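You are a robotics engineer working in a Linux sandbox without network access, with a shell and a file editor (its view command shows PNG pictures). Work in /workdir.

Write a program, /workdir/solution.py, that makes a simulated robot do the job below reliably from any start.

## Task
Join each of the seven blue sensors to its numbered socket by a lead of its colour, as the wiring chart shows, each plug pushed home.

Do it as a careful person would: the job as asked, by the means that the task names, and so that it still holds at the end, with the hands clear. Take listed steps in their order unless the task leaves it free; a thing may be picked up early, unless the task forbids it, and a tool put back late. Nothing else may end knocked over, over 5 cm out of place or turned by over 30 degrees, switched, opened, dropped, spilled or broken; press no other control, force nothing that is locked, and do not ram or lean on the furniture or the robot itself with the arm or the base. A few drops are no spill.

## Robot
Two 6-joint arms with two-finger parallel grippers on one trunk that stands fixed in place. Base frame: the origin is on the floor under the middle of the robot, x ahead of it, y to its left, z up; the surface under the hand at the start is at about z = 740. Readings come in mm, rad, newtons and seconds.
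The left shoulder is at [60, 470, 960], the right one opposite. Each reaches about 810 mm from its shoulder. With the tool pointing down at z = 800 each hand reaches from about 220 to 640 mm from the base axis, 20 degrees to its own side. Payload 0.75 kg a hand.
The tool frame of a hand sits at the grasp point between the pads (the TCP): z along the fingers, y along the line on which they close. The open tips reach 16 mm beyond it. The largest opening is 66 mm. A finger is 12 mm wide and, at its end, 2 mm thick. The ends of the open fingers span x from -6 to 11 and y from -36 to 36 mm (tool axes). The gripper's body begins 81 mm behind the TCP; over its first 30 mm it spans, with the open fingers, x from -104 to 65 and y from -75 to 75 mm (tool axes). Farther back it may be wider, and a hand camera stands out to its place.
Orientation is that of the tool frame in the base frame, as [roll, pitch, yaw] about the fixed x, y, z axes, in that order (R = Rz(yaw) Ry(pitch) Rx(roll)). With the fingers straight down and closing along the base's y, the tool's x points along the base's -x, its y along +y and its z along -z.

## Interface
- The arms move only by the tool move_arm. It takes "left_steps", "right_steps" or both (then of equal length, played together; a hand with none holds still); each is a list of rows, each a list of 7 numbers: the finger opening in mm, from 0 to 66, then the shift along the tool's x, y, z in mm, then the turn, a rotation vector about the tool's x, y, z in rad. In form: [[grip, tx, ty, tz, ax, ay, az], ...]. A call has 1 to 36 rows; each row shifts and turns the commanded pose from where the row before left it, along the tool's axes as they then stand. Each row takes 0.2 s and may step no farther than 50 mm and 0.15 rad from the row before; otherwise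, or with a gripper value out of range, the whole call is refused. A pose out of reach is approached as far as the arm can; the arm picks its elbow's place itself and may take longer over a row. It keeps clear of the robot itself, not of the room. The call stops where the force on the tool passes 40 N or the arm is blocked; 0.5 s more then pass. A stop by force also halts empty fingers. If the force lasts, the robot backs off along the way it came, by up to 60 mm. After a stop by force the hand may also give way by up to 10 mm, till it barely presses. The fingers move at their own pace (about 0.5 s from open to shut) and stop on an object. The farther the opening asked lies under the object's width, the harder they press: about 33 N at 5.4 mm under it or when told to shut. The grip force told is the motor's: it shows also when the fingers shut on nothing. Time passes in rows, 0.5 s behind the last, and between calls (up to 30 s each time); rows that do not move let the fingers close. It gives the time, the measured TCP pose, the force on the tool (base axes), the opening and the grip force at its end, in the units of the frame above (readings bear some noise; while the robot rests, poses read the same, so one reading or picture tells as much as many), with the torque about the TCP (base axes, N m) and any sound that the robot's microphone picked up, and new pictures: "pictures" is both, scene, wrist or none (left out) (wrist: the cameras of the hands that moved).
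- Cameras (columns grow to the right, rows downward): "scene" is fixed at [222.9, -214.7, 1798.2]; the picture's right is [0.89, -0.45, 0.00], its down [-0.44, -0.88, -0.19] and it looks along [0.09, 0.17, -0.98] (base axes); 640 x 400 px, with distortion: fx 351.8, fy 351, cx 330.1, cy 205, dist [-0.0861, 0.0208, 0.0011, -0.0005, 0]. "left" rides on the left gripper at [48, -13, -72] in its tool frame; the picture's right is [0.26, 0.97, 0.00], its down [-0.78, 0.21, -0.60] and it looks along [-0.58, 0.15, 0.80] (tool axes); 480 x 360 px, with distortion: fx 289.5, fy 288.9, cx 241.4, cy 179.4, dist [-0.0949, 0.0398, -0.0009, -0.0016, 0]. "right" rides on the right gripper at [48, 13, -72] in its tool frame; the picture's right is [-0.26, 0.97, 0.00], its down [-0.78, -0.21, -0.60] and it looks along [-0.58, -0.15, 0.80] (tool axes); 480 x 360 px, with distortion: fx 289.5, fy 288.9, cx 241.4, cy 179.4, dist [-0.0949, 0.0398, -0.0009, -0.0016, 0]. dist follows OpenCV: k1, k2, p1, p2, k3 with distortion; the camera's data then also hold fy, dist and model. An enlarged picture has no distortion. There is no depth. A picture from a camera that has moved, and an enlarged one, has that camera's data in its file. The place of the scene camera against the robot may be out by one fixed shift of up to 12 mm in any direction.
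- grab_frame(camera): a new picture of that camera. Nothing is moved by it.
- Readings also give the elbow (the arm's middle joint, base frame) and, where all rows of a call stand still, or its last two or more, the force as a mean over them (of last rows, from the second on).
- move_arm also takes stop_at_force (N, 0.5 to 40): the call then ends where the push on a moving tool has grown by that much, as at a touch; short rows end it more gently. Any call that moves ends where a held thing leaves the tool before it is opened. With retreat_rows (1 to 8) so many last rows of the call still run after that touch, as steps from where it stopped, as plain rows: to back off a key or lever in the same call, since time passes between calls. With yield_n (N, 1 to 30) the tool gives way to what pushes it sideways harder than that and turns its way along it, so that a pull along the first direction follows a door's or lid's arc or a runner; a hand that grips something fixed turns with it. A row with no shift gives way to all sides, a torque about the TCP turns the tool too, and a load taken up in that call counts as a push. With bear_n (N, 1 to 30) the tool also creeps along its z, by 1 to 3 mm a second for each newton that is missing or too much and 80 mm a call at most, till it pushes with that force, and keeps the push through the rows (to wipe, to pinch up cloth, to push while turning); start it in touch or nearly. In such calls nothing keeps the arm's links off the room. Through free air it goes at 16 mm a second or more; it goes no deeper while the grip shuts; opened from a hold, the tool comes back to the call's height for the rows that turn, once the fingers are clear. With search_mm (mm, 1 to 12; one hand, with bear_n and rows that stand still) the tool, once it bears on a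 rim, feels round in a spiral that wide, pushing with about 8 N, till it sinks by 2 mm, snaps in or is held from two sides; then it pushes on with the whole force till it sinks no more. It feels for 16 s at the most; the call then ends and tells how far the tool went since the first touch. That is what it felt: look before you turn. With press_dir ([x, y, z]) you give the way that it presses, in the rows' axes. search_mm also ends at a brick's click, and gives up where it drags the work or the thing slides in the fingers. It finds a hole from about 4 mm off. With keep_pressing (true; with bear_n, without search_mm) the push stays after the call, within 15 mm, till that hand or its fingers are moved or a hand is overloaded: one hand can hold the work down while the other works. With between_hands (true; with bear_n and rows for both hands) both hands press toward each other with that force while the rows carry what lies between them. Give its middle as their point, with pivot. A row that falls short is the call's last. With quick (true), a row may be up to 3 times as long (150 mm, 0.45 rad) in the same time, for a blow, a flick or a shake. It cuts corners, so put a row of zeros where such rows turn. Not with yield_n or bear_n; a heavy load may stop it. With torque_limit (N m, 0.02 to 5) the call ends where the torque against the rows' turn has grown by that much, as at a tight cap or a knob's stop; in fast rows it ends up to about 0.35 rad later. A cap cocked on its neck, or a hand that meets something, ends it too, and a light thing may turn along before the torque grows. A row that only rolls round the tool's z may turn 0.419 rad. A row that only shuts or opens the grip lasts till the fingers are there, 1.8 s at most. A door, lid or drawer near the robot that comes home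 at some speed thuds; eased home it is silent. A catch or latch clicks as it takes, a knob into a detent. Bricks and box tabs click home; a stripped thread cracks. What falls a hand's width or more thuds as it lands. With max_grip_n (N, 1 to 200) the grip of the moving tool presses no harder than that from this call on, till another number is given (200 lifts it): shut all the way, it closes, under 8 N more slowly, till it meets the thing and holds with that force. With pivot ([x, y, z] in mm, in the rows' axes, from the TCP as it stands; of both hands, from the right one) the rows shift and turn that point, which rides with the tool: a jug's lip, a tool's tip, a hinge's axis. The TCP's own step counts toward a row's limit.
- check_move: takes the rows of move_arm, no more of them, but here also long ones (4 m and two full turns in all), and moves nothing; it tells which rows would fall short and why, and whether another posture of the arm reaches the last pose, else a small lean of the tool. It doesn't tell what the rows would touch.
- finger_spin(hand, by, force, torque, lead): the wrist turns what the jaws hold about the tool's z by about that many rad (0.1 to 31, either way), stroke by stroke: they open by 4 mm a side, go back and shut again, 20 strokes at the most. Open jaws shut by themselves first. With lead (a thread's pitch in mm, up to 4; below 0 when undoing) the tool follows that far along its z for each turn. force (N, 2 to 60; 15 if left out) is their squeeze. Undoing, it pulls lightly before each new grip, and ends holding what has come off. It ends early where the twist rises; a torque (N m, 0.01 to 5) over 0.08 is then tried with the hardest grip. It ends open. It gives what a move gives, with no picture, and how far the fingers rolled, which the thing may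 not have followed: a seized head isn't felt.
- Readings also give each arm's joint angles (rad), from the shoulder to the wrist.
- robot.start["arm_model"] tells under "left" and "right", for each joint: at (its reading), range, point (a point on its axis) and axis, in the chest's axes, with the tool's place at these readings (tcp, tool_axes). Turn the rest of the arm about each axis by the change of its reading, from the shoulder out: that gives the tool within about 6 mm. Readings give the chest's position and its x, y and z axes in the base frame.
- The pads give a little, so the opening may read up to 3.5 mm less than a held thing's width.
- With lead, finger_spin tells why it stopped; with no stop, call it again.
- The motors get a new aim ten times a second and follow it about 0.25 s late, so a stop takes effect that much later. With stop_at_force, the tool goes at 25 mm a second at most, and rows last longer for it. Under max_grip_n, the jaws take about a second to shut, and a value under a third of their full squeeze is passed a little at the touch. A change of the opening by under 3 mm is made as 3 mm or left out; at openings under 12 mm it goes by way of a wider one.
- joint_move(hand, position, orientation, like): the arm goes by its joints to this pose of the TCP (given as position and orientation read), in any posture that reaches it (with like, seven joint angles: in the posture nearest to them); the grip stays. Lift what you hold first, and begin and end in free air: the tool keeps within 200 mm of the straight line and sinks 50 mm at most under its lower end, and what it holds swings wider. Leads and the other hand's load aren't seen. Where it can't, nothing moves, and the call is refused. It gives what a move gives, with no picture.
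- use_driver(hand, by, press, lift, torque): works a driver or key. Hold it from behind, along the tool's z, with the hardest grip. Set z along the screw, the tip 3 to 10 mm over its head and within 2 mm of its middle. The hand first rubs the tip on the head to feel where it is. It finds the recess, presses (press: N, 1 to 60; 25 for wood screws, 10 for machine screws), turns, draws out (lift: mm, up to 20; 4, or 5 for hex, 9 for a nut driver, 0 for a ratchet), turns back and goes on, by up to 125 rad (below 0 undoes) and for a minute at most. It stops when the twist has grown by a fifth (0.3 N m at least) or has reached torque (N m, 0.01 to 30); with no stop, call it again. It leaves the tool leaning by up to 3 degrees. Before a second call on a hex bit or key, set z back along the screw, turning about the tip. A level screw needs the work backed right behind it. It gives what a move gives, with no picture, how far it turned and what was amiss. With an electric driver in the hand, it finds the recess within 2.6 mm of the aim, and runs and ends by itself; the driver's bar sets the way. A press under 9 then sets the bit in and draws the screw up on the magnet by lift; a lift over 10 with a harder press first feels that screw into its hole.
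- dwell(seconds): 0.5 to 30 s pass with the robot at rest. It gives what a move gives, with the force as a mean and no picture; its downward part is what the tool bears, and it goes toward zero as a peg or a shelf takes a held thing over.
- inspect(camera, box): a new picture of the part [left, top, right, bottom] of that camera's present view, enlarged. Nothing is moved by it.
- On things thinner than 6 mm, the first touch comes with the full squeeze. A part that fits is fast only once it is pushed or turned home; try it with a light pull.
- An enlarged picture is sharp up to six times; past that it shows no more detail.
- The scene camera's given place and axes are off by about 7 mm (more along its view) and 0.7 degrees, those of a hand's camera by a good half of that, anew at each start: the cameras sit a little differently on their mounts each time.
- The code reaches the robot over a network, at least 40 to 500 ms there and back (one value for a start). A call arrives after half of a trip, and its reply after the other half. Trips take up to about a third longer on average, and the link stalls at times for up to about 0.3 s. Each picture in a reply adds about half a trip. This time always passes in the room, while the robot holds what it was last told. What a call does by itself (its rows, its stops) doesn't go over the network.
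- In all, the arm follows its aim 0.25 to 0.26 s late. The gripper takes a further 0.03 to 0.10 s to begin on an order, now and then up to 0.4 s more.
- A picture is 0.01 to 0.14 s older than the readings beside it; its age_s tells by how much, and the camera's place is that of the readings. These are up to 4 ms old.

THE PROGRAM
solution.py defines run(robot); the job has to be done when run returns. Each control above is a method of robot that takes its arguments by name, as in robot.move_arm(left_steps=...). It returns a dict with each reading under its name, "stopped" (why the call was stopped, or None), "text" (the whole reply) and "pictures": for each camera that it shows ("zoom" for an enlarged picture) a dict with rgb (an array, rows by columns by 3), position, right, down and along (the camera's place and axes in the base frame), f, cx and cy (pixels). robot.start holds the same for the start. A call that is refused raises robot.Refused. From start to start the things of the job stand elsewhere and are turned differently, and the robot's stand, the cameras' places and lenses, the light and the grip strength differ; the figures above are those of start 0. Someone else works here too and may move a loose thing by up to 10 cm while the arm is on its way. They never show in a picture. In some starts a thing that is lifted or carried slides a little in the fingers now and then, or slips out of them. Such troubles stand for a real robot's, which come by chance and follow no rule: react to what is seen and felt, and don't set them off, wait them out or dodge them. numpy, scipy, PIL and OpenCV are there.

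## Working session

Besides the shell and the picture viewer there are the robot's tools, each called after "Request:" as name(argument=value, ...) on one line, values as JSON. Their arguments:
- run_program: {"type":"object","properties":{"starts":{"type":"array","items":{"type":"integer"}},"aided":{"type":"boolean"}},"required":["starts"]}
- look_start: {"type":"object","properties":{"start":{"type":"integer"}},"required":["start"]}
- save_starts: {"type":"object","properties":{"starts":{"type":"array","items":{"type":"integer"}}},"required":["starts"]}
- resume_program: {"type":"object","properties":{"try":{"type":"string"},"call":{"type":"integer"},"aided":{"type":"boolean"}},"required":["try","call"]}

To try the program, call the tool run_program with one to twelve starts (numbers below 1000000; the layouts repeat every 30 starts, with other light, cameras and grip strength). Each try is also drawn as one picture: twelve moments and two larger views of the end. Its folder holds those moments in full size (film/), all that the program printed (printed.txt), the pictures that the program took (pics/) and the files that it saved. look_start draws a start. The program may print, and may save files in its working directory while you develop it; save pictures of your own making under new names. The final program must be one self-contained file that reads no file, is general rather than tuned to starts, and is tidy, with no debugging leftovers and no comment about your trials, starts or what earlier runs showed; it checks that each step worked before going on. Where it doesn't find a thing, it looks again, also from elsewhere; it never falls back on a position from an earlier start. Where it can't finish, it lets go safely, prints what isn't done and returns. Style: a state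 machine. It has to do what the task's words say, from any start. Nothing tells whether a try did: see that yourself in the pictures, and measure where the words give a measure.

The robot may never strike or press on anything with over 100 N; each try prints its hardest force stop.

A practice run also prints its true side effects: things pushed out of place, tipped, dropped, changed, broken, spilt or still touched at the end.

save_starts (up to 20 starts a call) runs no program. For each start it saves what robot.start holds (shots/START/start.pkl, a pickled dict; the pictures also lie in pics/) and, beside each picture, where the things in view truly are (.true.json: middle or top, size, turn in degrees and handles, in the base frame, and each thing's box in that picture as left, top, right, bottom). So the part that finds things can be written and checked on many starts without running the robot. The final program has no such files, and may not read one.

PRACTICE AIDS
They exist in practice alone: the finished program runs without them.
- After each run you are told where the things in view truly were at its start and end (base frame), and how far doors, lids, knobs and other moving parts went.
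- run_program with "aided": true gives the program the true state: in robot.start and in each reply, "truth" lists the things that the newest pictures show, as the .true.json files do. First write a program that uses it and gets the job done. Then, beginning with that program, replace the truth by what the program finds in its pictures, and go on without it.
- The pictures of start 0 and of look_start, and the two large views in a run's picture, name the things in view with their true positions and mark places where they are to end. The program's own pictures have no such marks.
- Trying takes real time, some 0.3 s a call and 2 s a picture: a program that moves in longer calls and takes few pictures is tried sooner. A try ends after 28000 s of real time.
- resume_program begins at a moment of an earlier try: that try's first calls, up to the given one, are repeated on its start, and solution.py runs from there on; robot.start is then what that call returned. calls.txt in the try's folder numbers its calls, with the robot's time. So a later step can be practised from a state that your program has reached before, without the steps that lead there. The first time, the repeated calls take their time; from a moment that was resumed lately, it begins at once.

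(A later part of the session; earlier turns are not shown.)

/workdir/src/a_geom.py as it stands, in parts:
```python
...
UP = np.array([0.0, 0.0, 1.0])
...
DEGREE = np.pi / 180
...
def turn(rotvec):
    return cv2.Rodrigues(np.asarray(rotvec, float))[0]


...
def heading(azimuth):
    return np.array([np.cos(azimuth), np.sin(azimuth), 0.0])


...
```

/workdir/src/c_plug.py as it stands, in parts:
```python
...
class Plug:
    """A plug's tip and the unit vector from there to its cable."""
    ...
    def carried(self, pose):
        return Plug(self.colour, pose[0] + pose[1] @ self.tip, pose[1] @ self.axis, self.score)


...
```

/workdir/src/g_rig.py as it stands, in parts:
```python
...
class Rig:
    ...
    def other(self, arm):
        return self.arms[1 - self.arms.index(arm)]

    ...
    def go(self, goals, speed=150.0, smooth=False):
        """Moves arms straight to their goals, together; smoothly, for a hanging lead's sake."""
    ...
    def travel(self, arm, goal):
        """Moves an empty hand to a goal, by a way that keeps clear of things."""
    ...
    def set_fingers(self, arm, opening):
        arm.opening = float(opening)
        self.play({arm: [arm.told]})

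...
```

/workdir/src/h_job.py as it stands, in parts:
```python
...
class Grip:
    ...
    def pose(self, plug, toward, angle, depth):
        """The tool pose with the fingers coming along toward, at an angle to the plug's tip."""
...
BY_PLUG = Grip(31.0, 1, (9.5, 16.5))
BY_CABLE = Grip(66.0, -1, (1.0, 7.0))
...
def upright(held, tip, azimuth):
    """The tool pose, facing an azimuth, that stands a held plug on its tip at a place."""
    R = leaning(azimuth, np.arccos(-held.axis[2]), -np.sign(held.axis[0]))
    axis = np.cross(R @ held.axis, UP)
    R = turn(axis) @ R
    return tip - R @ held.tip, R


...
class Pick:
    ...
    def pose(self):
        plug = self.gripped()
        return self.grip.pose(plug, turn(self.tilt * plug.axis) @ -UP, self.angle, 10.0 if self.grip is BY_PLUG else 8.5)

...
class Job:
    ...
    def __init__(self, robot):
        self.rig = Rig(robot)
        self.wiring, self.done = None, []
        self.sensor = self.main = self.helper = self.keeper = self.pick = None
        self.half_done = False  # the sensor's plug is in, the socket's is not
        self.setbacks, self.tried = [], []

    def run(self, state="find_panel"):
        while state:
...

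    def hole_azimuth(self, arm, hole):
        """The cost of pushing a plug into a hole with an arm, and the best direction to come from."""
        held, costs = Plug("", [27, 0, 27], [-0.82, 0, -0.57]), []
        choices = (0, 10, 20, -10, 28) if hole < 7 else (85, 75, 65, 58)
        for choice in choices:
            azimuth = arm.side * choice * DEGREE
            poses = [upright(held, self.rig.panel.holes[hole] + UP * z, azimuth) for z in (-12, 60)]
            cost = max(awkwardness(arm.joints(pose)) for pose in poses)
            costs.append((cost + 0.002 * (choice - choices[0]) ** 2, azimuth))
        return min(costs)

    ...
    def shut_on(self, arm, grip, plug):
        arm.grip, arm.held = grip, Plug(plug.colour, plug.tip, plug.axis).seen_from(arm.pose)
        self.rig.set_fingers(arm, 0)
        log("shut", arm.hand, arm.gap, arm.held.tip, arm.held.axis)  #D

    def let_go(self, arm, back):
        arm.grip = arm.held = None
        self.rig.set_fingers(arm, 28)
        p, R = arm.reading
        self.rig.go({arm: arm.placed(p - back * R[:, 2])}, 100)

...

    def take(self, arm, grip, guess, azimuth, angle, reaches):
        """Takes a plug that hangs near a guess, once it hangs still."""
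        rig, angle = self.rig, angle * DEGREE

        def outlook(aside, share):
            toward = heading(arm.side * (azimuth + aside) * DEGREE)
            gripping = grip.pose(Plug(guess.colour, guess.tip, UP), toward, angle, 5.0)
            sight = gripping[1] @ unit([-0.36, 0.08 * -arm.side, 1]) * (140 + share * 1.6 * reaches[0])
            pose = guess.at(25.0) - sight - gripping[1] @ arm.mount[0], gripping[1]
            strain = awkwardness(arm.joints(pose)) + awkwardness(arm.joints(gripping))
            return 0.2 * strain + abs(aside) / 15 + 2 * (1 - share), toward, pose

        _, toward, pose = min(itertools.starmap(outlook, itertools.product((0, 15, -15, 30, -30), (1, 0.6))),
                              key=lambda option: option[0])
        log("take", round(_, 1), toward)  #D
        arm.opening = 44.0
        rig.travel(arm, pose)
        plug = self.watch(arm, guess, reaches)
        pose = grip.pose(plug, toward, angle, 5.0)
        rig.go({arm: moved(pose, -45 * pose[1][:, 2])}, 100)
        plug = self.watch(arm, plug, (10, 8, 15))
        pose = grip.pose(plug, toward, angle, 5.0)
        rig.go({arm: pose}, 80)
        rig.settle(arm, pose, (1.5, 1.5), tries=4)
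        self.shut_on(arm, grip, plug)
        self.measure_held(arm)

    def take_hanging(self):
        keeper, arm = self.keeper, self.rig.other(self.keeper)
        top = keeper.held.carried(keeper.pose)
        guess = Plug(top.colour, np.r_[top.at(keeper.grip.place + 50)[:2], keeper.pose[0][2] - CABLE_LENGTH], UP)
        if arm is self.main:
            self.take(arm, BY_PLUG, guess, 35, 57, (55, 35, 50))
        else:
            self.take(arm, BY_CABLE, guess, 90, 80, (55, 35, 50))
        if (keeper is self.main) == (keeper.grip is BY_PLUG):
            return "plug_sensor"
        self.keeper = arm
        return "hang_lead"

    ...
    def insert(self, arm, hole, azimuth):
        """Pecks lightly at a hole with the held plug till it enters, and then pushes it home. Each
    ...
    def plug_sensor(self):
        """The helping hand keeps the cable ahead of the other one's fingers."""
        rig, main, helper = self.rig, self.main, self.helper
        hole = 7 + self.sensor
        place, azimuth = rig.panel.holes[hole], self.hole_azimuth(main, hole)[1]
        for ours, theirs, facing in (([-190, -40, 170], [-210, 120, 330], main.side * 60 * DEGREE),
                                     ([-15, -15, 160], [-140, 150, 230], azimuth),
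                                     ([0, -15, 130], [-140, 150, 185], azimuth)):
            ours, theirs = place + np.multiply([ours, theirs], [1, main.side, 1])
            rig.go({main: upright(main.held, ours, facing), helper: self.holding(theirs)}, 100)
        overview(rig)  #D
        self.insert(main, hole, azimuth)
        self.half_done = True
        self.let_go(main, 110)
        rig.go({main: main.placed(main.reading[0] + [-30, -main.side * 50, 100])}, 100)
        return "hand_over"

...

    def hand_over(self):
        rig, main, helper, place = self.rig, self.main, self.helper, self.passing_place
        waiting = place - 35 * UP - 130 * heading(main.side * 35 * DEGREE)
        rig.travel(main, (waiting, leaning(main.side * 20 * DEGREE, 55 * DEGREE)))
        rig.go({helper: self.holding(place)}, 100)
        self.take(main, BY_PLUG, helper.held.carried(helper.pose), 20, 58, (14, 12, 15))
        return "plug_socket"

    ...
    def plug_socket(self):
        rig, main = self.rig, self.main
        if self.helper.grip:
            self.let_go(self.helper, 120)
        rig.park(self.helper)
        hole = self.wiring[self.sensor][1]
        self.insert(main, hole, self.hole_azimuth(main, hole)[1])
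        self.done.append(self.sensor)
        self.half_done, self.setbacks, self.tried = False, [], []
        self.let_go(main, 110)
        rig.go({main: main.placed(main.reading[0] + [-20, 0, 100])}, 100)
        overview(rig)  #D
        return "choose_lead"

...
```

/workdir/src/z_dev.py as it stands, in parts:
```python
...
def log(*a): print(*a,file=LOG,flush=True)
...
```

```bash
cd /workdir && cat src/g_rig.py src/f_arm.py
```

```text
# ---------------------------------------------------------------- moving and looking

class Setback(Exception):
    """A step did not work out."""


class Rig:
    """Both arms and the cameras, with what is known of the things that the arms must keep off."""

    READY = np.array([0.45, -0.17, 1.65, 0.0, 1.68, 0.0])
    PARKED = np.array([2.3, -0.17, 1.65, 0.0, 1.68, 0.0])

    def __init__(self, robot):
        self.robot, self.calibration = robot, Calibration()
        self.arms = [Arm(robot.start, hand, self.calibration) for hand in HANDS]
        self.scene = View(robot.start["pictures"]["scene"])
        self.panel = self.chart = None
        self.heard = ""

    def other(self, arm):
        return self.arms[1 - self.arms.index(arm)]

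    def call(self, control, **arguments):
        reply = getattr(self.robot, control)(**arguments)
        for arm in self.arms:
            arm.take(reply)
        self.heard += " ".join(line for line in reply["text"].splitlines() if line.startswith("heard"))
        return reply

    def play(self, aims):
        """Takes each arm through its list of aims, given as joint angles or as told poses."""
        rows, told = {arm: [] for arm in aims}, {arm: arm.told for arm in aims}
        for step in zip(*aims.values()):
            poses = {arm: aim if isinstance(aim, tuple) else forward(arm.hand, aim) for arm, aim in zip(aims, step)}
            sizes = [np.linalg.norm(pose_change(told[arm], pose).reshape(2, 3), axis=1) for arm, pose in poses.items()]
            for left in range(1 + int((np.array(sizes) / [48, 0.145]).max()), 0, -1):
                for arm, pose in poses.items():
                    p, R = told[arm]
                    shift, turning = pose_change(told[arm], pose).reshape(2, 3) @ R / left
                    shift, turning = shift.round(1), turning.round(3)  # the steps that the robot takes
                    rows[arm].append([arm.opening, *shift.tolist(), *turning.tolist()])
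                    told[arm] = p + R @ shift, R @ turn(turning)
        for k in range(0, max(map(len, rows.values())), 36):
            reply = self.call("move_arm", **{arm.hand + "_steps": r[k:k + 36] for arm, r in rows.items()})
            if reply["stopped"]:
                for arm in aims:
                    arm.told, arm.adrift = arm.reading, True
                raise Setback(f"the arm was stopped ({reply['stopped']})")
        for arm in aims:
            arm.told = told[arm]
        self.check_grips()

    def check_grips(self):
        for arm in self.arms:
            if arm.grip and not arm.holds:
                raise Setback(f"the {arm.hand} hand doesn't hold the lead")

    def reach(self, arm, goal):
        """Joint angles for a goal that is given as a pose or as joint angles."""
        q = arm.joints(goal) if isinstance(goal, tuple) else goal
        if q is None:
            raise Setback(f"the {arm.hand} arm can't reach there")
        return q

    def go(self, goals, speed=150.0, smooth=False):
        """Moves arms straight to their goals, together; smoothly, for a hanging lead's sake."""
        ends = {arm: self.reach(arm, goal) for arm, goal in goals.items()}
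        seconds = max(max(np.linalg.norm(forward(arm.hand, q)[0] - arm.reading[0]) / speed,
                          abs(q - arm.q).max() * 300 / speed) for arm, q in ends.items())
        count = int(np.clip(seconds / 0.2, 21, 36)) if smooth else 1 + int(seconds / 0.2)
        shares = np.arange(1, count + 1) / count
        if smooth:
            shares -= np.sin(2 * np.pi * shares) / (2 * np.pi)
        aims = {}
        for arm, q in ends.items():
            way = arm.way(arm.q, q, shares[:-1]) + [q]
            aims[arm] = [arm.led(b, b - a) for a, b in zip([arm.q] + way, way)]
        self.play(aims)

    def clearance(self, arm, q):
        """How far the arm stays from the bench, the desk, the panel, the chart and the other arm."""
        middles, radii = arm.balls(q)
        others, their_radii = self.other(arm).balls(self.other(arm).q)
        gaps = [middles[:, 2] - TABLE, box_distance(middles, (-300, -650, 0), (DESK_FRONT, 650, DESK_TOP)),
                (np.linalg.norm(middles[:, None] - others, axis=2) - their_radii).min(1)]
        gaps += [thing.distance(middles) for thing in (self.panel, self.chart) if thing]
        return (np.min(gaps, axis=0) - radii).min()

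    def travel(self, arm, goal):
        """Moves an empty hand to a goal, by a way that keeps clear of things."""
        end = self.reach(arm, goal)
        if arm.q[0] > 2.0:
            self.swing(arm, self.READY)
        a, b = arm.reading[0], forward(arm.hand, end)[0]
        wanted = min(self.clearance(arm, arm.q) - 3, self.clearance(arm, end) - 3, 25)
        best = None
        for level, aside in ((0, 0), (950, 0), (1050, 0), (1050, 120), (1150, 120), (1100, 240)):
            stops = [arm.q, end]
            if level:
                shift = np.array([0, -arm.side * aside, 0])
                stops[1:1] = [arm.placed(np.r_[p[:2], max(p[2], level)] + shift, q) for q, p in ((arm.q, a), (end, b))]
            room = min(self.clearance(arm, q) for pair in zip(stops, stops[1:])
                       for q in arm.way(*pair, np.linspace(0, 1, 9)))
            if best is None or room > best[0]:
                best = room, stops
            if room >= wanted:
                break
        for q in best[1][1:]:
            if abs(q - arm.q).max() > 0.03 or q is end:
                self.go({arm: q})

    def swing(self, arm, q):
        """A joint move through free air, after which the told pose is known exactly."""
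        p, R = forward(arm.hand, q)
        reply = self.call("joint_move", hand=arm.hand, position=p.tolist(), like=np.insert(q, 2, 0).tolist(),
                          orientation=Rotation.from_matrix(R).as_euler("xyz").tolist())
        arm.adrift = bool(reply["stopped"])
        arm.told = arm.reading if arm.adrift else (p, R)
        if arm.adrift:
            raise Setback(f"the arm was stopped ({reply['stopped']})")

    def look_at(self, arm, point, azimuth, lean, distance):
        """Brings a point into the half of the hand camera's picture that the fingers leave free."""
        R = leaning(arm.side * azimuth * DEGREE, lean * DEGREE)
        place = point - R @ (unit(arm.mount[1] @ [0, -0.36, 1]) * distance + arm.mount[0])
        for _ in range(30):
            q = arm.joints((place, R))
            if q is not None and q[2] > 0.5:
                break
            place = place + 10 * unit((shoulder(arm.hand) + [200, 0, 0] - place) * [1, 1, 0])
        arm.opening = 8.0
        self.travel(arm, (place, R))

    def park(self, arm):
        """Takes an arm back over the robot's desk, out of the scene camera's way."""
        if arm.q[0] < 2.0:
            self.travel(arm, self.READY)
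            self.swing(arm, self.PARKED)

    def creep(self, arm, pose):
        """A short move that also learns how far each joint has to be led."""
        goal = self.reach(arm, pose)
        way = goal - arm.q
        self.play({arm: [arm.led(goal, way)]})
        arm.learn_lead(goal, way)

    def settle(self, arm, pose, within, point=(0, 0, 0), tries=8):
        """Creeps up to a pose, till a point of the tool is within these distances (level, height)."""
        for _ in range(tries):
            p, R = arm.pose
            miss = p + R @ point - pose[0] - pose[1] @ point
            if np.hypot(*miss[:2]) < within[0] and abs(miss[2]) < within[1]:
                return
            self.creep(arm, pose)

    def peck(self, arm, told):
        """Lifts the tool and lets it down to a told pose, always by the same way, so that the
        joints' friction holds it back alike each time."""
        across = unit(np.cross(UP, told[0] - shoulder(arm.hand)))
        way = np.array([(4, 34), (9, 35), (8, 28), (5, 22), (2.5, 16), (0, 10), (0, 5), (0, 0)]) @ [across, UP]
        raised = inverse(arm.hand, *told) - [0, 0.045, 0, 0, 0, 0]
        self.play({arm: [raised] + [moved(told, shift) for shift in way]})

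    def press(self, arm, told, force):
        """Aims beyond a told pose by as much as makes the tool push with this force."""
        J = jacobian(arm.hand, arm.q)
        aim = nudged(told, J @ (J[:3].T @ force / arm.STIFFNESS))
        self.play({arm: [aim, aim]})

    def set_fingers(self, arm, opening):
        arm.opening = float(opening)
        self.play({arm: [arm.told]})

    def picture(self, arm=None, corner=None, zoom=1.0):
        """A picture from an arm's camera or the scene camera, or the part from a corner on, enlarged."""
        lens, name = (arm.lens, arm.hand) if arm else (self.scene, "scene")
        if zoom < 1.1:
            view = View(self.robot.grab_frame(camera=name)["pictures"][name])
        else:
            size = lens.size / zoom
            corner = np.clip(corner, 0, lens.size - size)
            box = np.round(np.r_[corner, corner + size]).astype(int).tolist()
            view = View(self.robot.inspect(camera=name, box=box)["pictures"]["zoom"])
        if arm:
            R = view.R @ arm.mount[1].T
            arm.q = arm.merged(arm.q, (view.p - R @ arm.mount[0], R))
        view.p, view.R = arm.camera if arm else (self.scene.p, self.scene.R)
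        return view

    def close_up(self, arm, point, radius):
        """A picture of all that lies within a radius of a point."""
        lens, pose = (arm.lens, arm.camera) if arm else (self.scene, (self.scene.p, self.scene.R))
        pixels = lens.project(point + radius * np.vstack([pose[1].T[:2], -pose[1].T[:2]]), pose)
        zoom = min((lens.size / np.ptp(pixels, axis=0)).min(), 6.0)
        return self.picture(arm, (pixels.min(0) + pixels.max(0) - lens.size / zoom) / 2, zoom)

    def cover(self, points, zoom):
        """Enlarged scene pictures that together show all these points."""
        views, size = [], self.scene.size / zoom
        pixels = self.scene.project(points)
        pixels = pixels[self.scene.inside(pixels, 3)]
        while len(pixels):
            first = pixels[pixels[:, 0].argmin()]
            corners = np.clip(first - 3 - np.outer(np.linspace(0, 1, 9), [0, size[1] - 6]), 0, self.scene.size - size)
            shown = (abs(pixels - corners[:, None] - size / 2) <= size / 2 - 2).all(2)
            k = shown.sum(1).argmax()
            views.append(self.picture(None, corners[k], zoom))
            pixels = pixels[~shown[k]]
        return views

    def free_half(self, arm):
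        """Two enlarged pictures that show what lies beyond a hand's fingers."""
        return [self.picture(arm, (share * arm.lens.size[0], 0), 2.0) for share in (0, 0.5)]

    def sight(self, arm, enough=45):
        """Corrects the calibration by an arm's picture of the panel. Returns the picture with the
        camera's pose as the picture itself tells it, or None if it doesn't show the panel."""
        view = self.picture(arm)
        J, spread = self.calibration.spread(arm.hand, arm.q, arm.mount)
        fit = PanelFit(view, self.panel, spread + np.diag(np.r_[[1.5] * 3, [0.006] * 3] ** 2))
        d, _, count = fit.best()
        log("sight", arm.hand, count, d * DEG)  #D
        keepsight(view, d, count >= enough, arm)  #D
        if count < enough:
            return None
        held = arm.held and arm.held.carried(arm.pose).seen_from(arm.camera)
        self.calibration.learn(J, spread, *fit_pose(view, spread, *fit.edges(d, 2), 0.6, d)[:2])
        arm.held = held and held.carried(arm.camera).seen_from(arm.pose)
        view.p, view.R = nudged((view.p, view.R), d)
        return view

    def find_plug(self, arm, guess, reaches, swing, lying=False, held=False):
        """Looks for a plug near a guess with an arm's camera. The reaches are sideways, along the plug
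        and toward the camera. Returns None if it isn't there."""
        middle = guess.at(31.0)
        view = self.close_up(arm, guess.at(24.0), max(reaches[0] + 20, reaches[1] + 32))
        distance = np.linalg.norm(middle - view.p)
        front = UP if lying else unit(np.cross(guess.axis, np.cross(view.p - middle, guess.axis)))
        side = unit(np.cross(front, guess.axis))
        middles = lattice(middle, (side, guess.axis, front if lying else unit(view.p - middle)), reaches,
                          (1.5, 2.0, 0.08 * distance))
        axes = unit(lattice(guess.axis, (side, front), (0.1, swing) if held else (swing, 0), (0.12, 0.2)))
        spread = np.diag([16.0, 16.0, 4.0]) if lying else 0.06 * distance
        best = None
        for exposure in (1.0, 1.5, 0.7):
            finder = PlugFinder(view, exposure * arm.light, view.f[0] / distance)
            for rough in finder.best(guess.colour, middles, axes, 3, held):
                if best and best.score > 0.55:
                    break
                plug = fit_plug(view, rough, rough, spread, 0.25)
                plug.score *= finder.scores(plug.colour, plug.tip[None], plug.axis[None], held)[0]
                log("   cand", exposure, round(rough.score, 2), round(plug.score, 2), plug.at(31.0) - middle, plug.axis)  #D
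                if plug.score > (best.score if best else 0.2):
                    best = plug
            if best and best.score > 0.55:
                break
        keep(view, guess, best, arm.light)  #D
        return best


# ---------------------------------------------------------------- the arms

# Balls (x, y, z, radius) that fill the hand behind the fingers' ends, in tool axes.
HAND_BALLS = np.array([[x, y, -97, 19] for x in (-12, 12) for y in (-58, -20, 20, 58)]
                      + [[0, -17, -52, 17], [0, 17, -52, 17], [50, 0, -92, 16], [-48, 0, -108, 20],
                         [-83, -8, -100, 22], [-83, 8, -100, 22], [0, 0, -140, 36], [0, 0, -195, 38]], float)
DESK_FRONT, DESK_TOP = 182.0, 835.0


def jacobian(hand, q):
    pose = forward(hand, q)
    return np.stack([pose_change(pose, forward(hand, q + s)) / 1e-5 for s in 1e-5 * np.eye(6)], 1)


def with_tool_at(hand, q, place):
    """Joint angles with the wrist as in q that put the tool at a place, or as near as they can."""
    q = q.copy()
    for _ in range(12):
        p = forward(hand, q)[0]
        if np.linalg.norm(place - p) < 0.05:
            break
        J = np.stack([(forward(hand, q + s)[0] - p) / 1e-4 for s in 1e-4 * np.eye(6)[:3]], 1)
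        q[:3] += np.clip(np.linalg.solve(J.T @ J + 200 * np.eye(3), J.T @ (place - p)), -0.3, 0.3)
        q[:3] = np.clip(q[:3], JOINT_LOW[:3] + 0.03, JOINT_HIGH[:3] - 0.03)
    return q


def box_distance(points, low, high):
    d = np.maximum(np.asarray(low) - points, points - np.asarray(high))
    return np.linalg.norm(np.maximum(d, 0), axis=-1) + np.minimum(d.max(-1), 0)


class Arm:
    """One arm. It is steered in joint angles, each led by what friction and sag hold it back."""

    DRAG = np.array([1.8, 12.0, 6.5, 2.0, 3.0, 2.0]) * 1e-3
    SAG = np.array([0.0, 15.0, 5.0, 2.0, -1.0, 0.0]) * 1e-3
    FINE = np.array([0.5, 0.7, 0.8, 3.0, 2.0, 4.0]) * 1e-3
    STIFFNESS = np.array([55.0, 350.0, 300.0, 100.0, 48.0, 13.0]) * 1e3

    def __init__(self, start, hand, calibration):
        self.hand, self.side, self.calibration = hand, SIDE[hand], calibration
        self.take(start)
        self.told, self.opening = self.reading, 66.0
        self.lead = np.stack([-self.DRAG, self.DRAG]) - self.SAG
        view, (p, R) = View(start["pictures"][hand]), forward(hand, self.q)
        self.lens, self.mount = view, (R.T @ (view.p - p), R.T @ view.R)
        self.light = np.median(view.rgb[:len(view.rgb) // 2], axis=(0, 1))
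        self.grip = self.held = None
        self.adrift = False  # a stop has left the told pose unknown

    def take(self, reply):
        def value(name):
            return np.array(reply[f"{self.hand}_{name}"], float)

        self.reading = value("position"), Rotation.from_euler("xyz", value("orientation")).as_matrix()
        self.q = self.merged(np.delete(value("joint angles"), 2), self.reading)
        self.force, self.gap = value("contact_force"), float(value("finger_gap"))

    def merged(self, q, pose):
        """The joint angles that best agree with a reading of them and one of the tool's pose."""
        weights = 5e-4 / np.array([0.15, 0.15, 0.15, 8e-4, 8e-4, 8e-4])
        J = jacobian(self.hand, q) * weights[:, None]
        gap = pose_change(forward(self.hand, q), pose) * weights
        return q + np.linalg.solve(J.T @ J + np.eye(6), J.T @ gap)

    @property
    def holds(self):
        return self.grip is not None and self.grip.gaps[0] < self.gap < self.grip.gaps[1]

    @property
    def pose(self):
        return self.calibration.tool(self.hand, self.q)

    @property
    def camera(self):
        return self.calibration.camera(self.hand, self.q, self.mount)

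    def joints(self, pose):
        """Joint angles for a pose, or None if it is out of reach."""
        q = self.calibration.joints(self.hand, *pose)
        return q if q is not None and (q > JOINT_LOW + 0.02).all() and (q < JOINT_HIGH - 0.02).all() else None

    def placed(self, place, q=None):
        """Joint angles that take the tool to a place, with the wrist as it is, or as in q."""
        return with_tool_at(self.hand, self.q if q is None else q, np.array(place, float))

    def balls(self, q):
        """Middles and radii of balls that fill the hand and the forearm."""
        p, R = self.calibration.tool(self.hand, q)
        elbow = shoulder(self.hand) + rot(2, self.side * q[0]) @ rot(1, q[1]) @ UPPER_ARM
        forearm = np.linspace(elbow, p - R[:, 2] * HAND_LENGTH, 7)[:-1]
        return np.vstack([p + HAND_BALLS[:, :3] @ R.T, forearm]), np.r_[HAND_BALLS[:, 3], [36.0] * 6]

    def way(self, start, end, shares):
        """Joint angles on the way on which the tool goes straight and the wrist's joints turn evenly."""
        a, b = forward(self.hand, start)[0], forward(self.hand, end)[0]
        return [with_tool_at(self.hand, start + (end - start) * s, a + (b - a) * s) for s in shares]

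    def led(self, q, way):
        share = 0.5 + 0.5 * np.clip(way / self.FINE, -1, 1) ** 3
        return q + self.lead[0] * (1 - share) + self.lead[1] * share

    def learn_lead(self, goal, way):
        miss = np.clip(goal - self.q, -0.008, 0.008) * np.array([0.6, 0.7, 0.7, 0.2, 0.3, 0.2])
        self.lead[0] += miss * np.where(way < 0, 1, 0.5)
        self.lead[1] += miss * np.where(way > 0, 1, 0.5)
```

```bash
cd /workdir && cat t23.py src/z_dev.py && ./sm 038 | sed 's/ t[0-9]*#/#/g' | grep -A14 'start61\|start66' | cut -c1-170 | head -50
```

```text
from dev import *
ims=[]
for f in sorted(glob.glob(f'runs/{sys.argv[1]}*/p*_s.pkl')):
    v=lv(f); P=v.panel
    x,y=np.meshgrid(np.arange(170,-130,-1.4),np.arange(260,-260,-1.4),indexing='ij')
    pts=P.world(np.dstack([x,y,np.full(x.shape,830.)])); im=v.sample(pts)[:,:,::-1]; im=np.clip(im*(130/np.median(im)),0,255).astype(np.uint8).copy(); ims.append(im)
sheet(ims,'v/a.png',5)


import pickle, traceback, time
np.set_printoptions(precision=1,suppress=True,linewidth=200,formatter={'float':lambda v:f'{v:.2f}' if abs(v)<1.5 else f'{v:.1f}'})
LOG=open('log.txt','w'); DEG=np.r_[1,1,1,57.3,57.3,57.3]; G={'n':0,'clock':0,'calls':0}
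def log(*a): print(*a,file=LOG,flush=True)
def now(): return f"t{G['clock']:.0f}#{G['calls']}"
def dump(name,view,**kw):
    G['n']+=1; d={k:v for k,v in view.__dict__.items() if k in ('p','R','f','c','dist','size')}; d['rgb']=cv2.imencode('.png',view.rgb)[1]; d.update(kw)
    rig=G['job'].rig; pickle.dump((name,'',d,rig.panel.__dict__ if rig.panel else None),open(f"p{G['n']:03d}_{name}.pkl",'wb'))
def pl(p): return p and (p.colour,p.tip,p.axis,p.score)
def keep(view,guess,best,light): dump('plug',view,guess=pl(guess),best=pl(best),light=light); log(f"   p{G['n']:03d}")
def keepsight(view,d,ok,arm):
    if G.get('full') or not ok: dump('sight',view,d=d); log(f"   p{G['n']:03d}")
def keepsurvey(S,best):
    k=best[-1] if len(best)>1 else None; log('survey',round(best[0],1),f"s{G['n']+1:03d}",' '.join(f'{p.colour[0]}{p.score:.2f}' for p in S.plugs))
    im=np.clip(S.rgb[:,:,::-1]*(130/np.median(S.rgb)),0,255).astype(np.uint8).copy()
    for p in S.plugs: cv2.circle(im,tuple((p.at(0.)[:2]-S.low).astype(int).tolist()),5,(0,0,255) if k and p is k.plug else (255,0,0),2)
    G['n']+=1; cv2.imwrite(f"s{G['n']:03d}.jpg",im.transpose(1,0,2)[::-1,::-1])
def snap(rig,arm,name):
    if G.get('full') or name=='fail': dump(name,rig.picture(arm),best=pl(arm.held.carried(arm.pose)) if arm.held else None)
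def overview(rig,force=False):
    if True: dump('s',rig.close_up(None,rig.panel.world([-50,0,850]),230))
def setback(job,e):
    log('SETBACK',e,'|',*[f'{a.hand[0]} {a.pose[0].round()} {a.gap}' for a in job.rig.arms]); rig=job.rig
    if rig.panel:
        dump('x',rig.picture())
        for a in rig.arms:
            if a.q[0]<2: dump('x',rig.picture(a))
    log(f"   p{G['n']:03d}")
class Spy:
    def __init__(s,robot): s.r=robot; s.start=robot.start; s.Refused=robot.Refused
    def __getattr__(s,name):
        def f(**kw):
            r=getattr(s.r,name)(**kw); G['calls']+=1; G['clock']=r.get('clock',G['clock'])
            extra=[l for l in r.get('text','').split('\n') if l and not l.startswith(('left','right','chest','clock','stops so','new pic','enlarged','heard: snap'))]
            if name not in ('inspect','grab_frame') and (r['stopped'] or extra): log('NOTE',now(),name,r['stopped'],extra)
            return r
        return f
class Pk(pickle.Pickler):
    def persistent_id(s,o):
        if isinstance(o,Spy): return 'SPY'
        if o is BY_PLUG: return 'BY_PLUG'
        if o is BY_CABLE: return 'BY_CABLE'
        if isinstance(o,type) and globals().get(o.__name__) is o and o.__module__==__name__: return o.__name__
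        if isinstance(o,np.ndarray) and o.size>50000: return 'NONE'
class Up(pickle.Unpickler):
    def persistent_load(s,k): return G['spy'] if k=='SPY' else None if k=='NONE' else globals()[k]
def checkpoint(job,state):
    log('==',state,now()); Pk(open(f"c{G['calls']:04d}_{state}.ck",'wb')).dump((job,state,G['n'],G['calls']))
def run(robot):
    t=time.time(); G['spy']=Spy(robot); G['full']=FULL; state='find_panel'
    if RESUME:
        import io,base64
        job,state,G['n'],G['calls']=Up(io.BytesIO(base64.b64decode(RESUME))).load()
    else: job=Job(G['spy'])
    G['job']=job
    try: job.run(state)
    except Exception as e:
        log(traceback.format_exc()); print('EXC',repr(e))
        for a in job.rig.arms: log(a.hand,a.pose[0],a.q,a.gap); dump('end',job.rig.picture(a))
    overview(job.rig,True); print('done',job.done,now(),round(time.time()-t))
## 038_start61
 s1 r c0.6 l66 [1p#83] [1p#120] 
 s2 r c0.0 l66 [1p#185] [1p#221] 
 s0 l c0.0 r66 [1p#281] [1p#316] 
 s3 r c0.0 r31 [1p#375] [1p#412] 
 s4 r c6.4 l31 
   !hang_lead#455 the left arm can't reach there [('l', array([538 
   !hang_lead#458 the left arm can't reach there [('l', array([538 
 s4 r c0.1 l66 [1p#506] {t1064#581 move_arm stopped in row 4 (rig} 
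   !plug_socket#544 the arm was stopped (stopped in row 4 (right han {t1066#584 move_arm stopped in row 4 (rig} 
   !recover#583 the arm was stopped (stopped in row 4 (right han [4p#588] 
 s5 r c1.8 l66 [1p#650] [1p#686] 
 s6 r c0.5 r31 [1p#739] [1p#774] 
## 038_start62
 s1 r c0.0 l66 [1p#77] [1p#114] 
--
## 038_start66
 s1 r c0.0 r31 [1p#78] [1p#114] 
 s0 l c0.0 r66 [2p#177] [1p#217] 
 s2 r c1.9 l66 [1p#275] [1p#312] 
 s3 r c0.0 r31 {t635#355 move_arm stopped in row 1 (righ} 
   !pick_up#344 the right hand doesn't hold the lead [('l', arra 
 s3 r c5.0 r31 {t683#381 move_arm stopped in row 1 (righ} 
   !pick_up#370 the right hand doesn't hold the lead [('l', arra 
 s3 r c7.6 r66 {t729#405 move_arm stopped in row 1 (righ} 
   !pick_up#396 the arm was stopped (stopped in row 1 (right han 
 s3 r c9.5 r31 {t778#430 move_arm stopped in row 1 (righ} 
   !pick_up#419 the arm was stopped (stopped in row 1 (right han 
 s3 r c9.8 l66 
   !plug_sensor#486 the plug doesn't go home [('l', array([395.0, 52 
   !plug_sensor#715 the plug doesn't go home [('l', array([392.0, 51 [42p#914] {t1553#982 move_arm stopped in row 2 (rig} 
```

```bash
cd /workdir && python3 t23.py 038_start66 && cp v/a.png v/b.png && python3 t23.py 038_start62
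```

```text
(no output)
```

View /workdir/v/a.png

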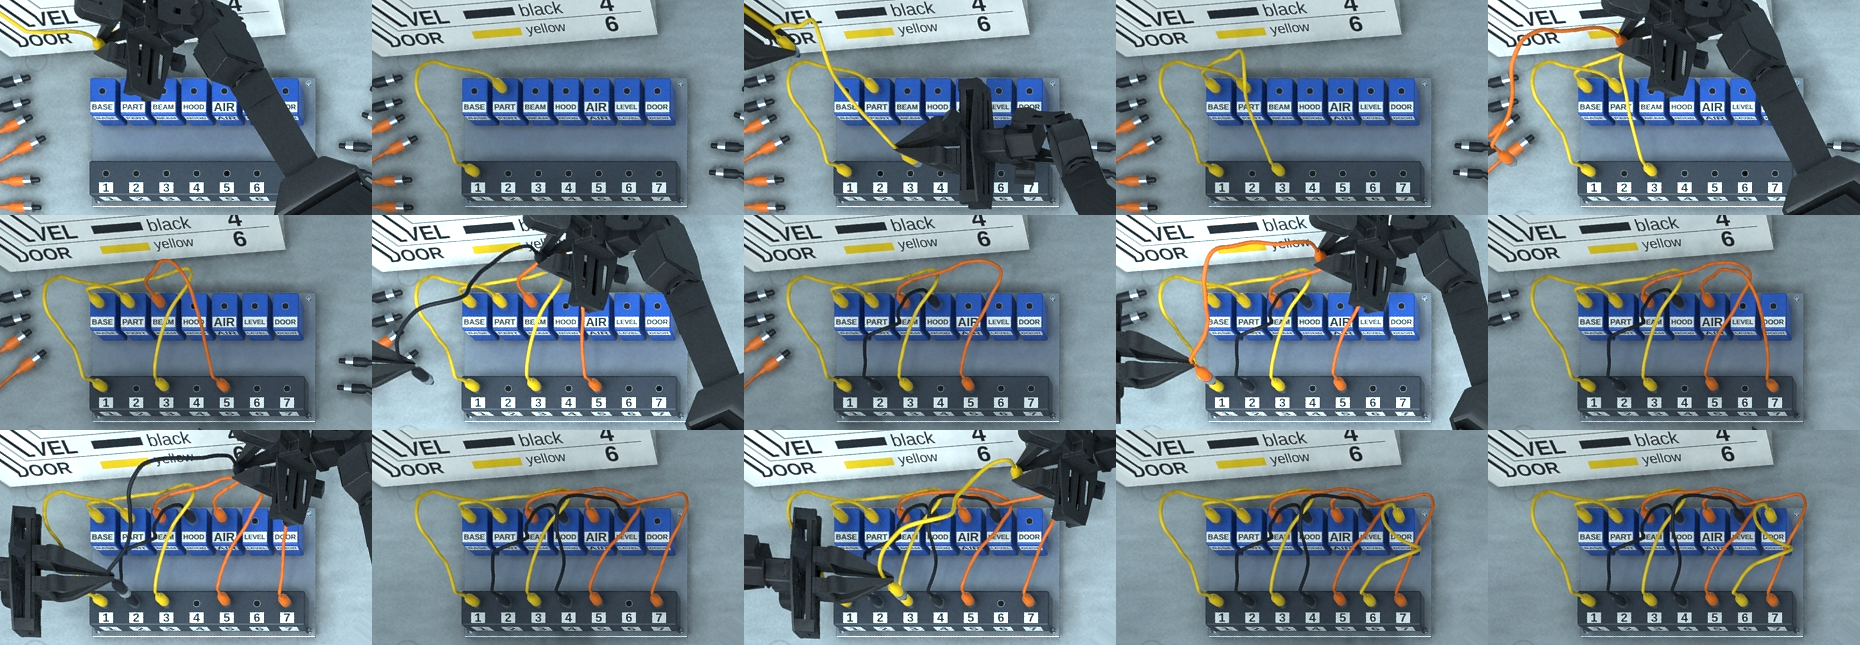

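```bash
cd /workdir && sed -n 326,345p src/h_job.py && grep -n "def heading" -A14 src/a_geom.py && grep -n "def leaning" -A10 src/a_geom.py && grep -n "^SIDE\|^HANDS\|^CABLE_LENGTH\|^TABLE\|^PLUG_LEVEL\|^BENCH" src/*.py
```

```text
    def offer(self, arm):
        """The posture in which an arm lets its lead hang free. The cable leaves the fingers the way
        that it will later run, which keeps the lead from getting twisted."""
        if arm.grip is BY_CABLE:
            x, R = -45, leaning(arm.side * 90 * DEGREE, 95 * DEGREE, -1) @ rot(2, arm.side * 70 * DEGREE)
        else:
            x, R = 50, leaning(arm.side * 60 * DEGREE, 55 * DEGREE) @ rot(2, -arm.side * 90 * DEGREE)
        postures = (arm.joints((np.array([self.front + x - back, 0, 1270]), R)) for back in range(0, 160, 10))
        return self.rig.reach(arm, next((q for q in postures if q is not None and q[2] > 0.45), None))

    def hang_lead(self):
        """The keeping hand lifts the lead till it hangs free; the other hand lets go of it."""
        rig, keeper, other = self.rig, self.keeper, self.rig.other(self.keeper)
        offer = self.offer(keeper)
        if other.grip:
            rig.go({arm: arm.placed([self.front, -arm.side * 140, 1060]) for arm in rig.arms}, 100)
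            low = upright(other.held, np.array([self.front, -other.side * 30, 900]), other.side * 90 * DEGREE)
            rig.go({keeper: offer, other: low}, 100)
            overview(rig)  #D
40:def heading(azimuth):
41-    return np.array([np.cos(azimuth), np.sin(azimuth), 0.0])
42-
43-
44-def leaning(azimuth, lean, side=1):
45-    """Tool axes with the fingers leaning from straight down toward an azimuth.
46-    With side 1 the hand camera is on the underside, with -1 on the upper side."""
47-    h = heading(azimuth)
48-    z = np.sin(lean) * h - np.cos(lean) * UP
49-    x = -side * (np.cos(lean) * h + np.sin(lean) * UP)
50-    return np.stack([x, np.cross(z, x), z], 1)
51-
52-
53-# ---------------------------------------------------------------- arm kinematics
54-
44:def leaning(azimuth, lean, side=1):
45-    """Tool axes with the fingers leaning from straight down toward an azimuth.
46-    With side 1 the hand camera is on the underside, with -1 on the upper side."""
47-    h = heading(azimuth)
48-    z = np.sin(lean) * h - np.cos(lean) * UP
49-    x = -side * (np.cos(lean) * h + np.sin(lean) * UP)
50-    return np.stack([x, np.cross(z, x), z], 1)
51-
52-
53-# ---------------------------------------------------------------- arm kinematics
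54-
src/a_geom.py:11:HANDS = ("left", "right")
src/a_geom.py:12:SIDE = {"left": -1, "right": 1}
src/a_geom.py:14:TABLE = 740.0
src/b_panel.py:245:BENCH_MIDDLE = np.array([450.0, 0.0, TABLE])
src/c_plug.py:11:PLUG_LEVEL = TABLE + 7.2
src/d_survey.py:5:CABLE_LENGTH = 370.0
```

```bash
cd /workdir && python3 - <<'E'
import re
p='src/a_geom.py'; s=open(p).read()
s=s.replace('''def leaning(azimuth, lean, side=1):''','''def azimuth_of(direction):
    return np.arctan2(direction[1], direction[0])


def onto(a, b):
    """The least rotation that turns one direction into another."""
    axis = np.cross(a, b)
    return turn(axis / np.sinc(np.arccos(np.clip(a @ b, -1, 1)) / np.pi))


def leaning(azimuth, lean, side=1):''')
open(p,'w').write(s)
p='src/f_arm.py'; s=open(p).read()
s=s.replace('''    @property
    def camera(self):''','''    @property
    def bearing(self):
        """The azimuth of the line on which the fingers close."""
        return azimuth_of(self.pose[1][:, 1])

    @property
    def camera(self):''')
open(p,'w').write(s)
p='src/h_job.py'; s=open(p).read()
s=s.replace('''    axis = np.cross(R @ held.axis, UP)
    R = turn(axis) @ R
''','''    R = onto(R @ held.axis, UP) @ R
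''')
s=s.replace('''        self.setbacks, self.tried = [], []

    def run''','''        self.twist = 0.0  # of the lead, leaving out the bearings of the hands that hold it now
        self.setbacks, self.tried = [], []

    def run''')
s=s.replace('''    def hole_azimuth(self, arm, hole):
        """The cost of pushing a plug into a hole with an arm, and the best direction to come from."""
        held, costs = Plug("", [27, 0, 27], [-0.82, 0, -0.57]), []
        choices = (0, 10, 20, -10, 28) if hole < 7 else (85, 75, 65, 58)
        for choice in choices:
''','''    def hole_azimuth(self, arm, hole, wish=None):
        """The cost of pushing a plug into a hole with an arm, and the best direction to come from."""
        held, costs = Plug("", [27, 0, 27], [-0.82, 0, -0.57]), []
        choices = (0, 10, 20, -10, 28) if hole < 7 else (85, 75, 65, 58)
        if wish is None:
            wish = choices[0]
        elif all((self.wiring[k][1] - hole) * arm.side < 0 for k in self.done):
            choices += (40, 52, 64, 76)
        for choice in choices:
''')
s=s.replace("costs.append((cost + 0.002 * (choice - choices[0]) ** 2, azimuth))","costs.append((cost + 0.02 * abs(choice - wish), azimuth))")
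s=s.replace('''        self.rig.set_fingers(arm, 0)
        log("shut"''','''        self.twist += self.rig.other(arm).bearing - arm.bearing
        self.rig.set_fingers(arm, 0)
        log("shut"''')
s=s.replace('''    def take(self, arm, grip, guess, azimuth, angle, reaches):
        """Takes a plug that hangs near a guess, once it hangs still."""
        rig, angle = self.rig, angle * DEGREE

        def outlook(aside, share):
            toward = heading(arm.side * (azimuth + aside) * DEGREE)
''','''    def take(self, arm, grip, guess, azimuths, angle, reaches):
        """Takes a plug that hangs near a guess, once it hangs still; by choice from the first azimuth."""
        rig, angle = self.rig, angle * DEGREE

        def outlook(azimuth, share):
            toward = heading(arm.side * azimuth * DEGREE)
''')
s=s.replace("return 0.2 * strain + abs(aside) / 15 + 2 * (1 - share), toward, pose","return 0.2 * strain + abs(azimuth - azimuths[0]) / 15 + 2 * (1 - share), toward, pose")
s=s.replace("itertools.product((0, 15, -15, 30, -30), (1, 0.6))),\n                              key","itertools.product(azimuths, (1, 0.6))),\n                              key")
s=s.replace("self.take(arm, BY_PLUG, guess, 35, 57, (55, 35, 50))","self.take(arm, BY_PLUG, guess, (35, 20, 50, 5, 65), 57, (55, 35, 50))")
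s=s.replace('''            self.take(arm, BY_CABLE, guess, 90, 80, (55, 35, 50))
''','''            self.take(arm, BY_CABLE, guess, (90, 75, 105, 60), 80, (55, 35, 50))
        self.twist = azimuth_of(onto(top.axis, -UP) @ keeper.pose[1][:, 1]) - arm.bearing
''')
s=s.replace('''        self.half_done = True
        self.let_go(main, 110)''','''        self.half_done, self.twist = True, self.twist + main.bearing
        self.let_go(main, 110)''')
s=s.replace('''    def hand_over(self):
        rig, main, helper, place = self.rig, self.main, self.helper, self.passing_place
        waiting = place - 35 * UP - 130 * heading(main.side * 35 * DEGREE)
        rig.travel(main, (waiting, leaning(main.side * 20 * DEGREE, 55 * DEGREE)))
        rig.go({helper: self.holding(place)}, 100)
        self.take(main, BY_PLUG, helper.held.carried(helper.pose), 20, 58, (14, 12, 15))
''','''    def untwisting(self, bearing):
        """The turn, in the main hand's degrees, that a hand has to give the lead's free end for the lead
        to arch upright. A twist would lay the arch over the neighbouring holes."""
        way = self.rig.panel.holes[self.wiring[self.sensor][1]] - self.rig.panel.holes[7 + self.sensor]
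        return self.main.side * ((2 * azimuth_of(way) - self.twist - bearing) % (2 * np.pi) - np.pi) / DEGREE

    def hand_over(self):
        rig, main, helper, place = self.rig, self.main, self.helper, self.passing_place
        holding = self.holding(place)
        azimuth = np.clip(-self.untwisting(azimuth_of(holding[1][:, 1])), 20, 75)
        log("untwist", round(self.untwisting(azimuth_of(holding[1][:, 1]))))  #D
        waiting = place - 35 * UP - 130 * heading(main.side * (azimuth + 15) * DEGREE)
        rig.travel(main, (waiting, leaning(main.side * azimuth * DEGREE, 55 * DEGREE)))
        rig.go({helper: holding}, 100)
        self.take(main, BY_PLUG, helper.held.carried(helper.pose), (azimuth, 20, 35, 50), 58, (14, 12, 15))
''')
s=s.replace('''        self.insert(main, hole, self.hole_azimuth(main, hole)[1])
        self.done''','''        wish = main.side * azimuth_of(main.pose[1][:, 2]) / DEGREE + self.untwisting(main.bearing)
        self.insert(main, hole, self.hole_azimuth(main, hole, wish)[1])
        log("TWIST", round(wish), round(self.untwisting(main.bearing)))  #D
        self.done''')
open(p,'w').write(s)
E
grep -n "def turn" -A4 src/a_geom.py; ./mk 0
```

```text
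23:def turn(rotvec):
24-    return cv2.Rodrigues(np.asarray(rotvec, float))[0]
25-
26-
27:def turn_of(R):
28-    return Rotation.from_matrix(R).as_rotvec()
29-
30-
31-def rot(axis, a):
1918 solution.py
```

Request:
run_program(starts=[72,73])

```text
start 72: the program ran to its end; ended at 1510 s after 900 calls; force stops 14, the hardest at 40 N; side effects: none; picture: runs/045_start72/film.png
truly, at the start (base frame, mm): yellow sensor lead middle [291.0, 247.0, 743.0]; yellow plug middle [273.0, 133.0, 747.0], turned 0.0 degrees; yellow plug middle [313.0, 133.0, 747.0], turned -178.0 degrees; yellow sensor lead middle [339.0, -408.0, 743.0]; yellow plug middle [333.0, -292.0, 747.0], turned 172.0 degrees; yellow plug middle [373.0, -297.0, 747.0], turned -6.0 degrees; orange sensor lead middle [351.0, 340.0, 743.0]; orange plug middle [365.0, 225.0, 747.0], turned 16.0 degrees; orange plug middle [404.0, 237.0, 747.0], turned -162.0 degrees; black sensor lead middle [454.0, -398.0, 743.0]; black plug middle [426.0, -285.0, 747.0], turned -177.0 degrees; black plug middle [466.0, -282.0, 747.0], turned 5.0 degrees; orange sensor lead middle [478.0, 318.0, 743.0]; orange plug middle [462.0, 204.0, 747.0], turned 1.0 degrees; orange plug middle [502.0, 205.0, 747.0], turned -177.0 degrees; black sensor lead middle [607.0, 287.0, 743.0]
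truly, at the end (base frame, mm): yellow sensor lead middle [458.0, 48.0, 902.0]; yellow plug middle [419.0, -7.0, 797.0], turned 118.0 degrees; yellow plug middle [535.0, 82.0, 811.0], turned -87.0 degrees; yellow sensor lead middle [493.0, -120.0, 897.0]; yellow plug middle [535.0, -182.0, 811.0], turned 82.0 degrees; yellow plug middle [419.0, -138.0, 797.0], turned 81.0 degrees; orange sensor lead middle [510.0, -179.0, 847.0]; orange plug middle [535.0, -94.0, 811.0], turned -48.0 degrees; orange plug middle [419.0, -182.0, 797.0], turned -80.0 degrees; black sensor lead middle [512.0, 47.0, 863.0]; black plug middle [535.0, -49.0, 811.0], turned 89.0 degrees; black plug middle [420.0, 38.0, 797.0], turned 51.0 degrees; orange sensor lead middle [513.0, -108.0, 843.0]; orange plug middle [535.0, -7.0, 812.0], turned -51.0 degrees; orange plug middle [420.0, -95.0, 797.0], turned -86.0 degrees; black sensor lead middle [478.0, -80.0, 909.0]
ped (stopped in row 4 (left hand): the force on the tool passed its limit at 40 N (the readings are from after the stop); the commanded pose is now the measured one)
recover: the arm was stopped (stopped in row 4 (left hand): the force on the tool passed its limit at 40 N (the readings are from after the stop); the commanded pose is now the measured one)
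recover: the arm was stopped (stopped in row 3 (left hand): the force on the tool passed its limit at 40 N (the readings are from after the stop); the commanded pose is now the measured one)
recover: the arm was stopped (stopped in row 4 (left hand): the force on the tool passed its limit at 40 N (the readings are from after the stop); the commanded pose is now the measured one)
recover: the arm was stopped (stopped in row 4 (left hand): the force on the tool passed its limit at 40 N (the readings are from after the stop); the commanded pose is now the measured one)
recover: the arm was stopped (stopped in row 4 (left hand): the force on the tool passed its limit at 40 N (the readings are from after the stop); the commanded pose is now the measured one)
recover: the arm was stopped (stopped in row 4 (left hand): the force on the tool passed its limit at 40 N (the readings are from after the stop); the commanded pose is now the measured one)
recover: the arm was stopped (stopped in row 4 (left hand): the force on the tool passed its limit at 40 N (the readings are from after the stop); the commanded pose is now the measured one)
recover: the arm was stopped (stopped in row 3 (left hand): the force on the tool passed its limit at 40 N (the readings are from after the stop); the commanded pose is now the measured one)
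recover: the arm was stopped (stopped in row 4 (left hand): the force on the tool passed its limit at 40 N (the readings are from after the stop); the commanded pose is now the measured one)
recover: the arm was stopped (stopped in row 5 (left hand): the force on the tool passed its limit at 40 N (the readings are from after the stop); the commanded pose is now the measured one)
recover: the arm was stopped (stopped in row 4 (left hand): the force on the tool passed its limit at 40 N (the readings are from after the stop); the commanded pose is now the measured one)
pick_up: the arm was stopped (stopped in row 1 (left hand): the force on the tool passed its limit at 40 N (the readings are from after the stop); the commanded pose is now the measured one)
done [2, 3, 1, 4, 5, 6, 0] t1510#900 1153

start 73: the program ran to its end; ended at 1788 s after 947 calls; force stops 10, the hardest at 40 N; side effects: none; picture: runs/045_start73/film.png
truly, at the start (base frame, mm): yellow sensor lead middle [303.0, 278.0, 742.0]; yellow plug middle [344.0, 171.0, 747.0], turned 29.0 degrees; yellow plug middle [376.0, 188.0, 747.0], turned 32.0 degrees; yellow sensor lead middle [344.0, -420.0, 743.0]; yellow plug middle [330.0, -304.0, 747.0], turned 176.0 degrees; yellow plug middle [370.0, -306.0, 747.0], turned -3.0 degrees; orange sensor lead middle [328.0, 199.0, 744.0]; orange plug middle [349.0, 89.0, 747.0], turned -157.0 degrees; orange plug middle [388.0, 96.0, 747.0], turned -158.0 degrees; black sensor lead middle [350.0, -307.0, 745.0]; black plug middle [350.0, -192.0, 747.0], turned 171.0 degrees; black plug middle [390.0, -198.0, 747.0], turned 171.0 degrees; orange sensor lead middle [539.0, 301.0, 743.0]; orange plug middle [503.0, 191.0, 747.0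], turned -9.0 degrees; orange plug middle [542.0, 186.0, 747.0], turned 173.0 degrees; black sensor lead middle [656.0, 272.0, 743.0]
truly, at the end (base frame, mm): yellow sensor lead middle [517.0, -176.0, 909.0]; yellow plug middle [585.0, -182.0, 811.0], turned -42.0 degrees; yellow plug middle [470.0, -138.0, 797.0], turned -170.0 degrees; yellow sensor lead middle [511.0, 60.0, 906.0]; yellow plug middle [585.0, 82.0, 811.0], turned 52.0 degrees; yellow plug middle [470.0, -6.0, 797.0], turned 160.0 degrees; orange sensor lead middle [563.0, -182.0, 845.0]; orange plug middle [585.0, -95.0, 811.0], turned -49.0 degrees; orange plug middle [470.0, -183.0, 797.0], turned -90.0 degrees; black sensor lead middle [491.0, -41.0, 833.0]; black plug middle [470.0, 37.0, 797.0], turned -134.0 degrees; black plug middle [585.0, -50.0, 811.0], turned 69.0 degrees; orange sensor lead middle [565.0, -90.0, 845.0]; orange plug middle [470.0, -95.0, 797.0], turned 90.0 degrees; orange plug middle [585.0, -7.0, 811.0], turned 122.0 degrees; black sensor lead middle [495.0, -121.0, 837.0]
pick_up: the plug isn't where it lay
plug_sensor: the arm was stopped (stopped in row 3 (right hand): the force on the tool passed its limit at 40 N (the readings are from after the stop); the commanded pose is now the measured one)
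recover: the arm was stopped (stopped in row 4 (right hand): the force on the tool passed its limit at 40 N (the readings are from after the stop); the commanded pose is now the measured one)
recover: the arm was stopped (stopped in row 4 (right hand): the force on the tool passed its limit at 40 N (the readings are from after the stop); the commanded pose is now the measured one)
recover: the arm was stopped (stopped in row 4 (right hand): the force on the tool passed its limit at 40 N (the readings are from after the stop); the commanded pose is now the measured one)
recover: the arm was stopped (stopped in row 4 (right hand): the force on the tool passed its limit at 40 N (the readings are from after the stop); the commanded pose is now the measured one)
recover: the arm was stopped (stopped in row 4 (right hand): the force on the tool passed its limit at 40 N (the readings are from after the stop); the commanded pose is now the measured one)
plug_sensor: the arm was stopped (stopped in row 3 (right hand): the force on the tool passed its limit at 40 N (the readings are from after the stop); the commanded pose is now the measured one)
recover: the arm was stopped (stopped in row 4 (right hand): the force on the tool passed its limit at 40 N (the readings are from after the stop); the commanded pose is now the measured one)
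recover: the arm was stopped (stopped in row 4 (right hand): the force on the tool passed its limit at 40 N (the readings are from after the stop); the commanded pose is now the measured one)
recover: the arm was stopped (stopped in row 4 (right hand): the force on the tool passed its limit at 40 N (the readings are from after the stop); the commanded pose is now the measured one)
done [2, 1, 3, 4, 0, 5, 6] t1787#947 1378
```

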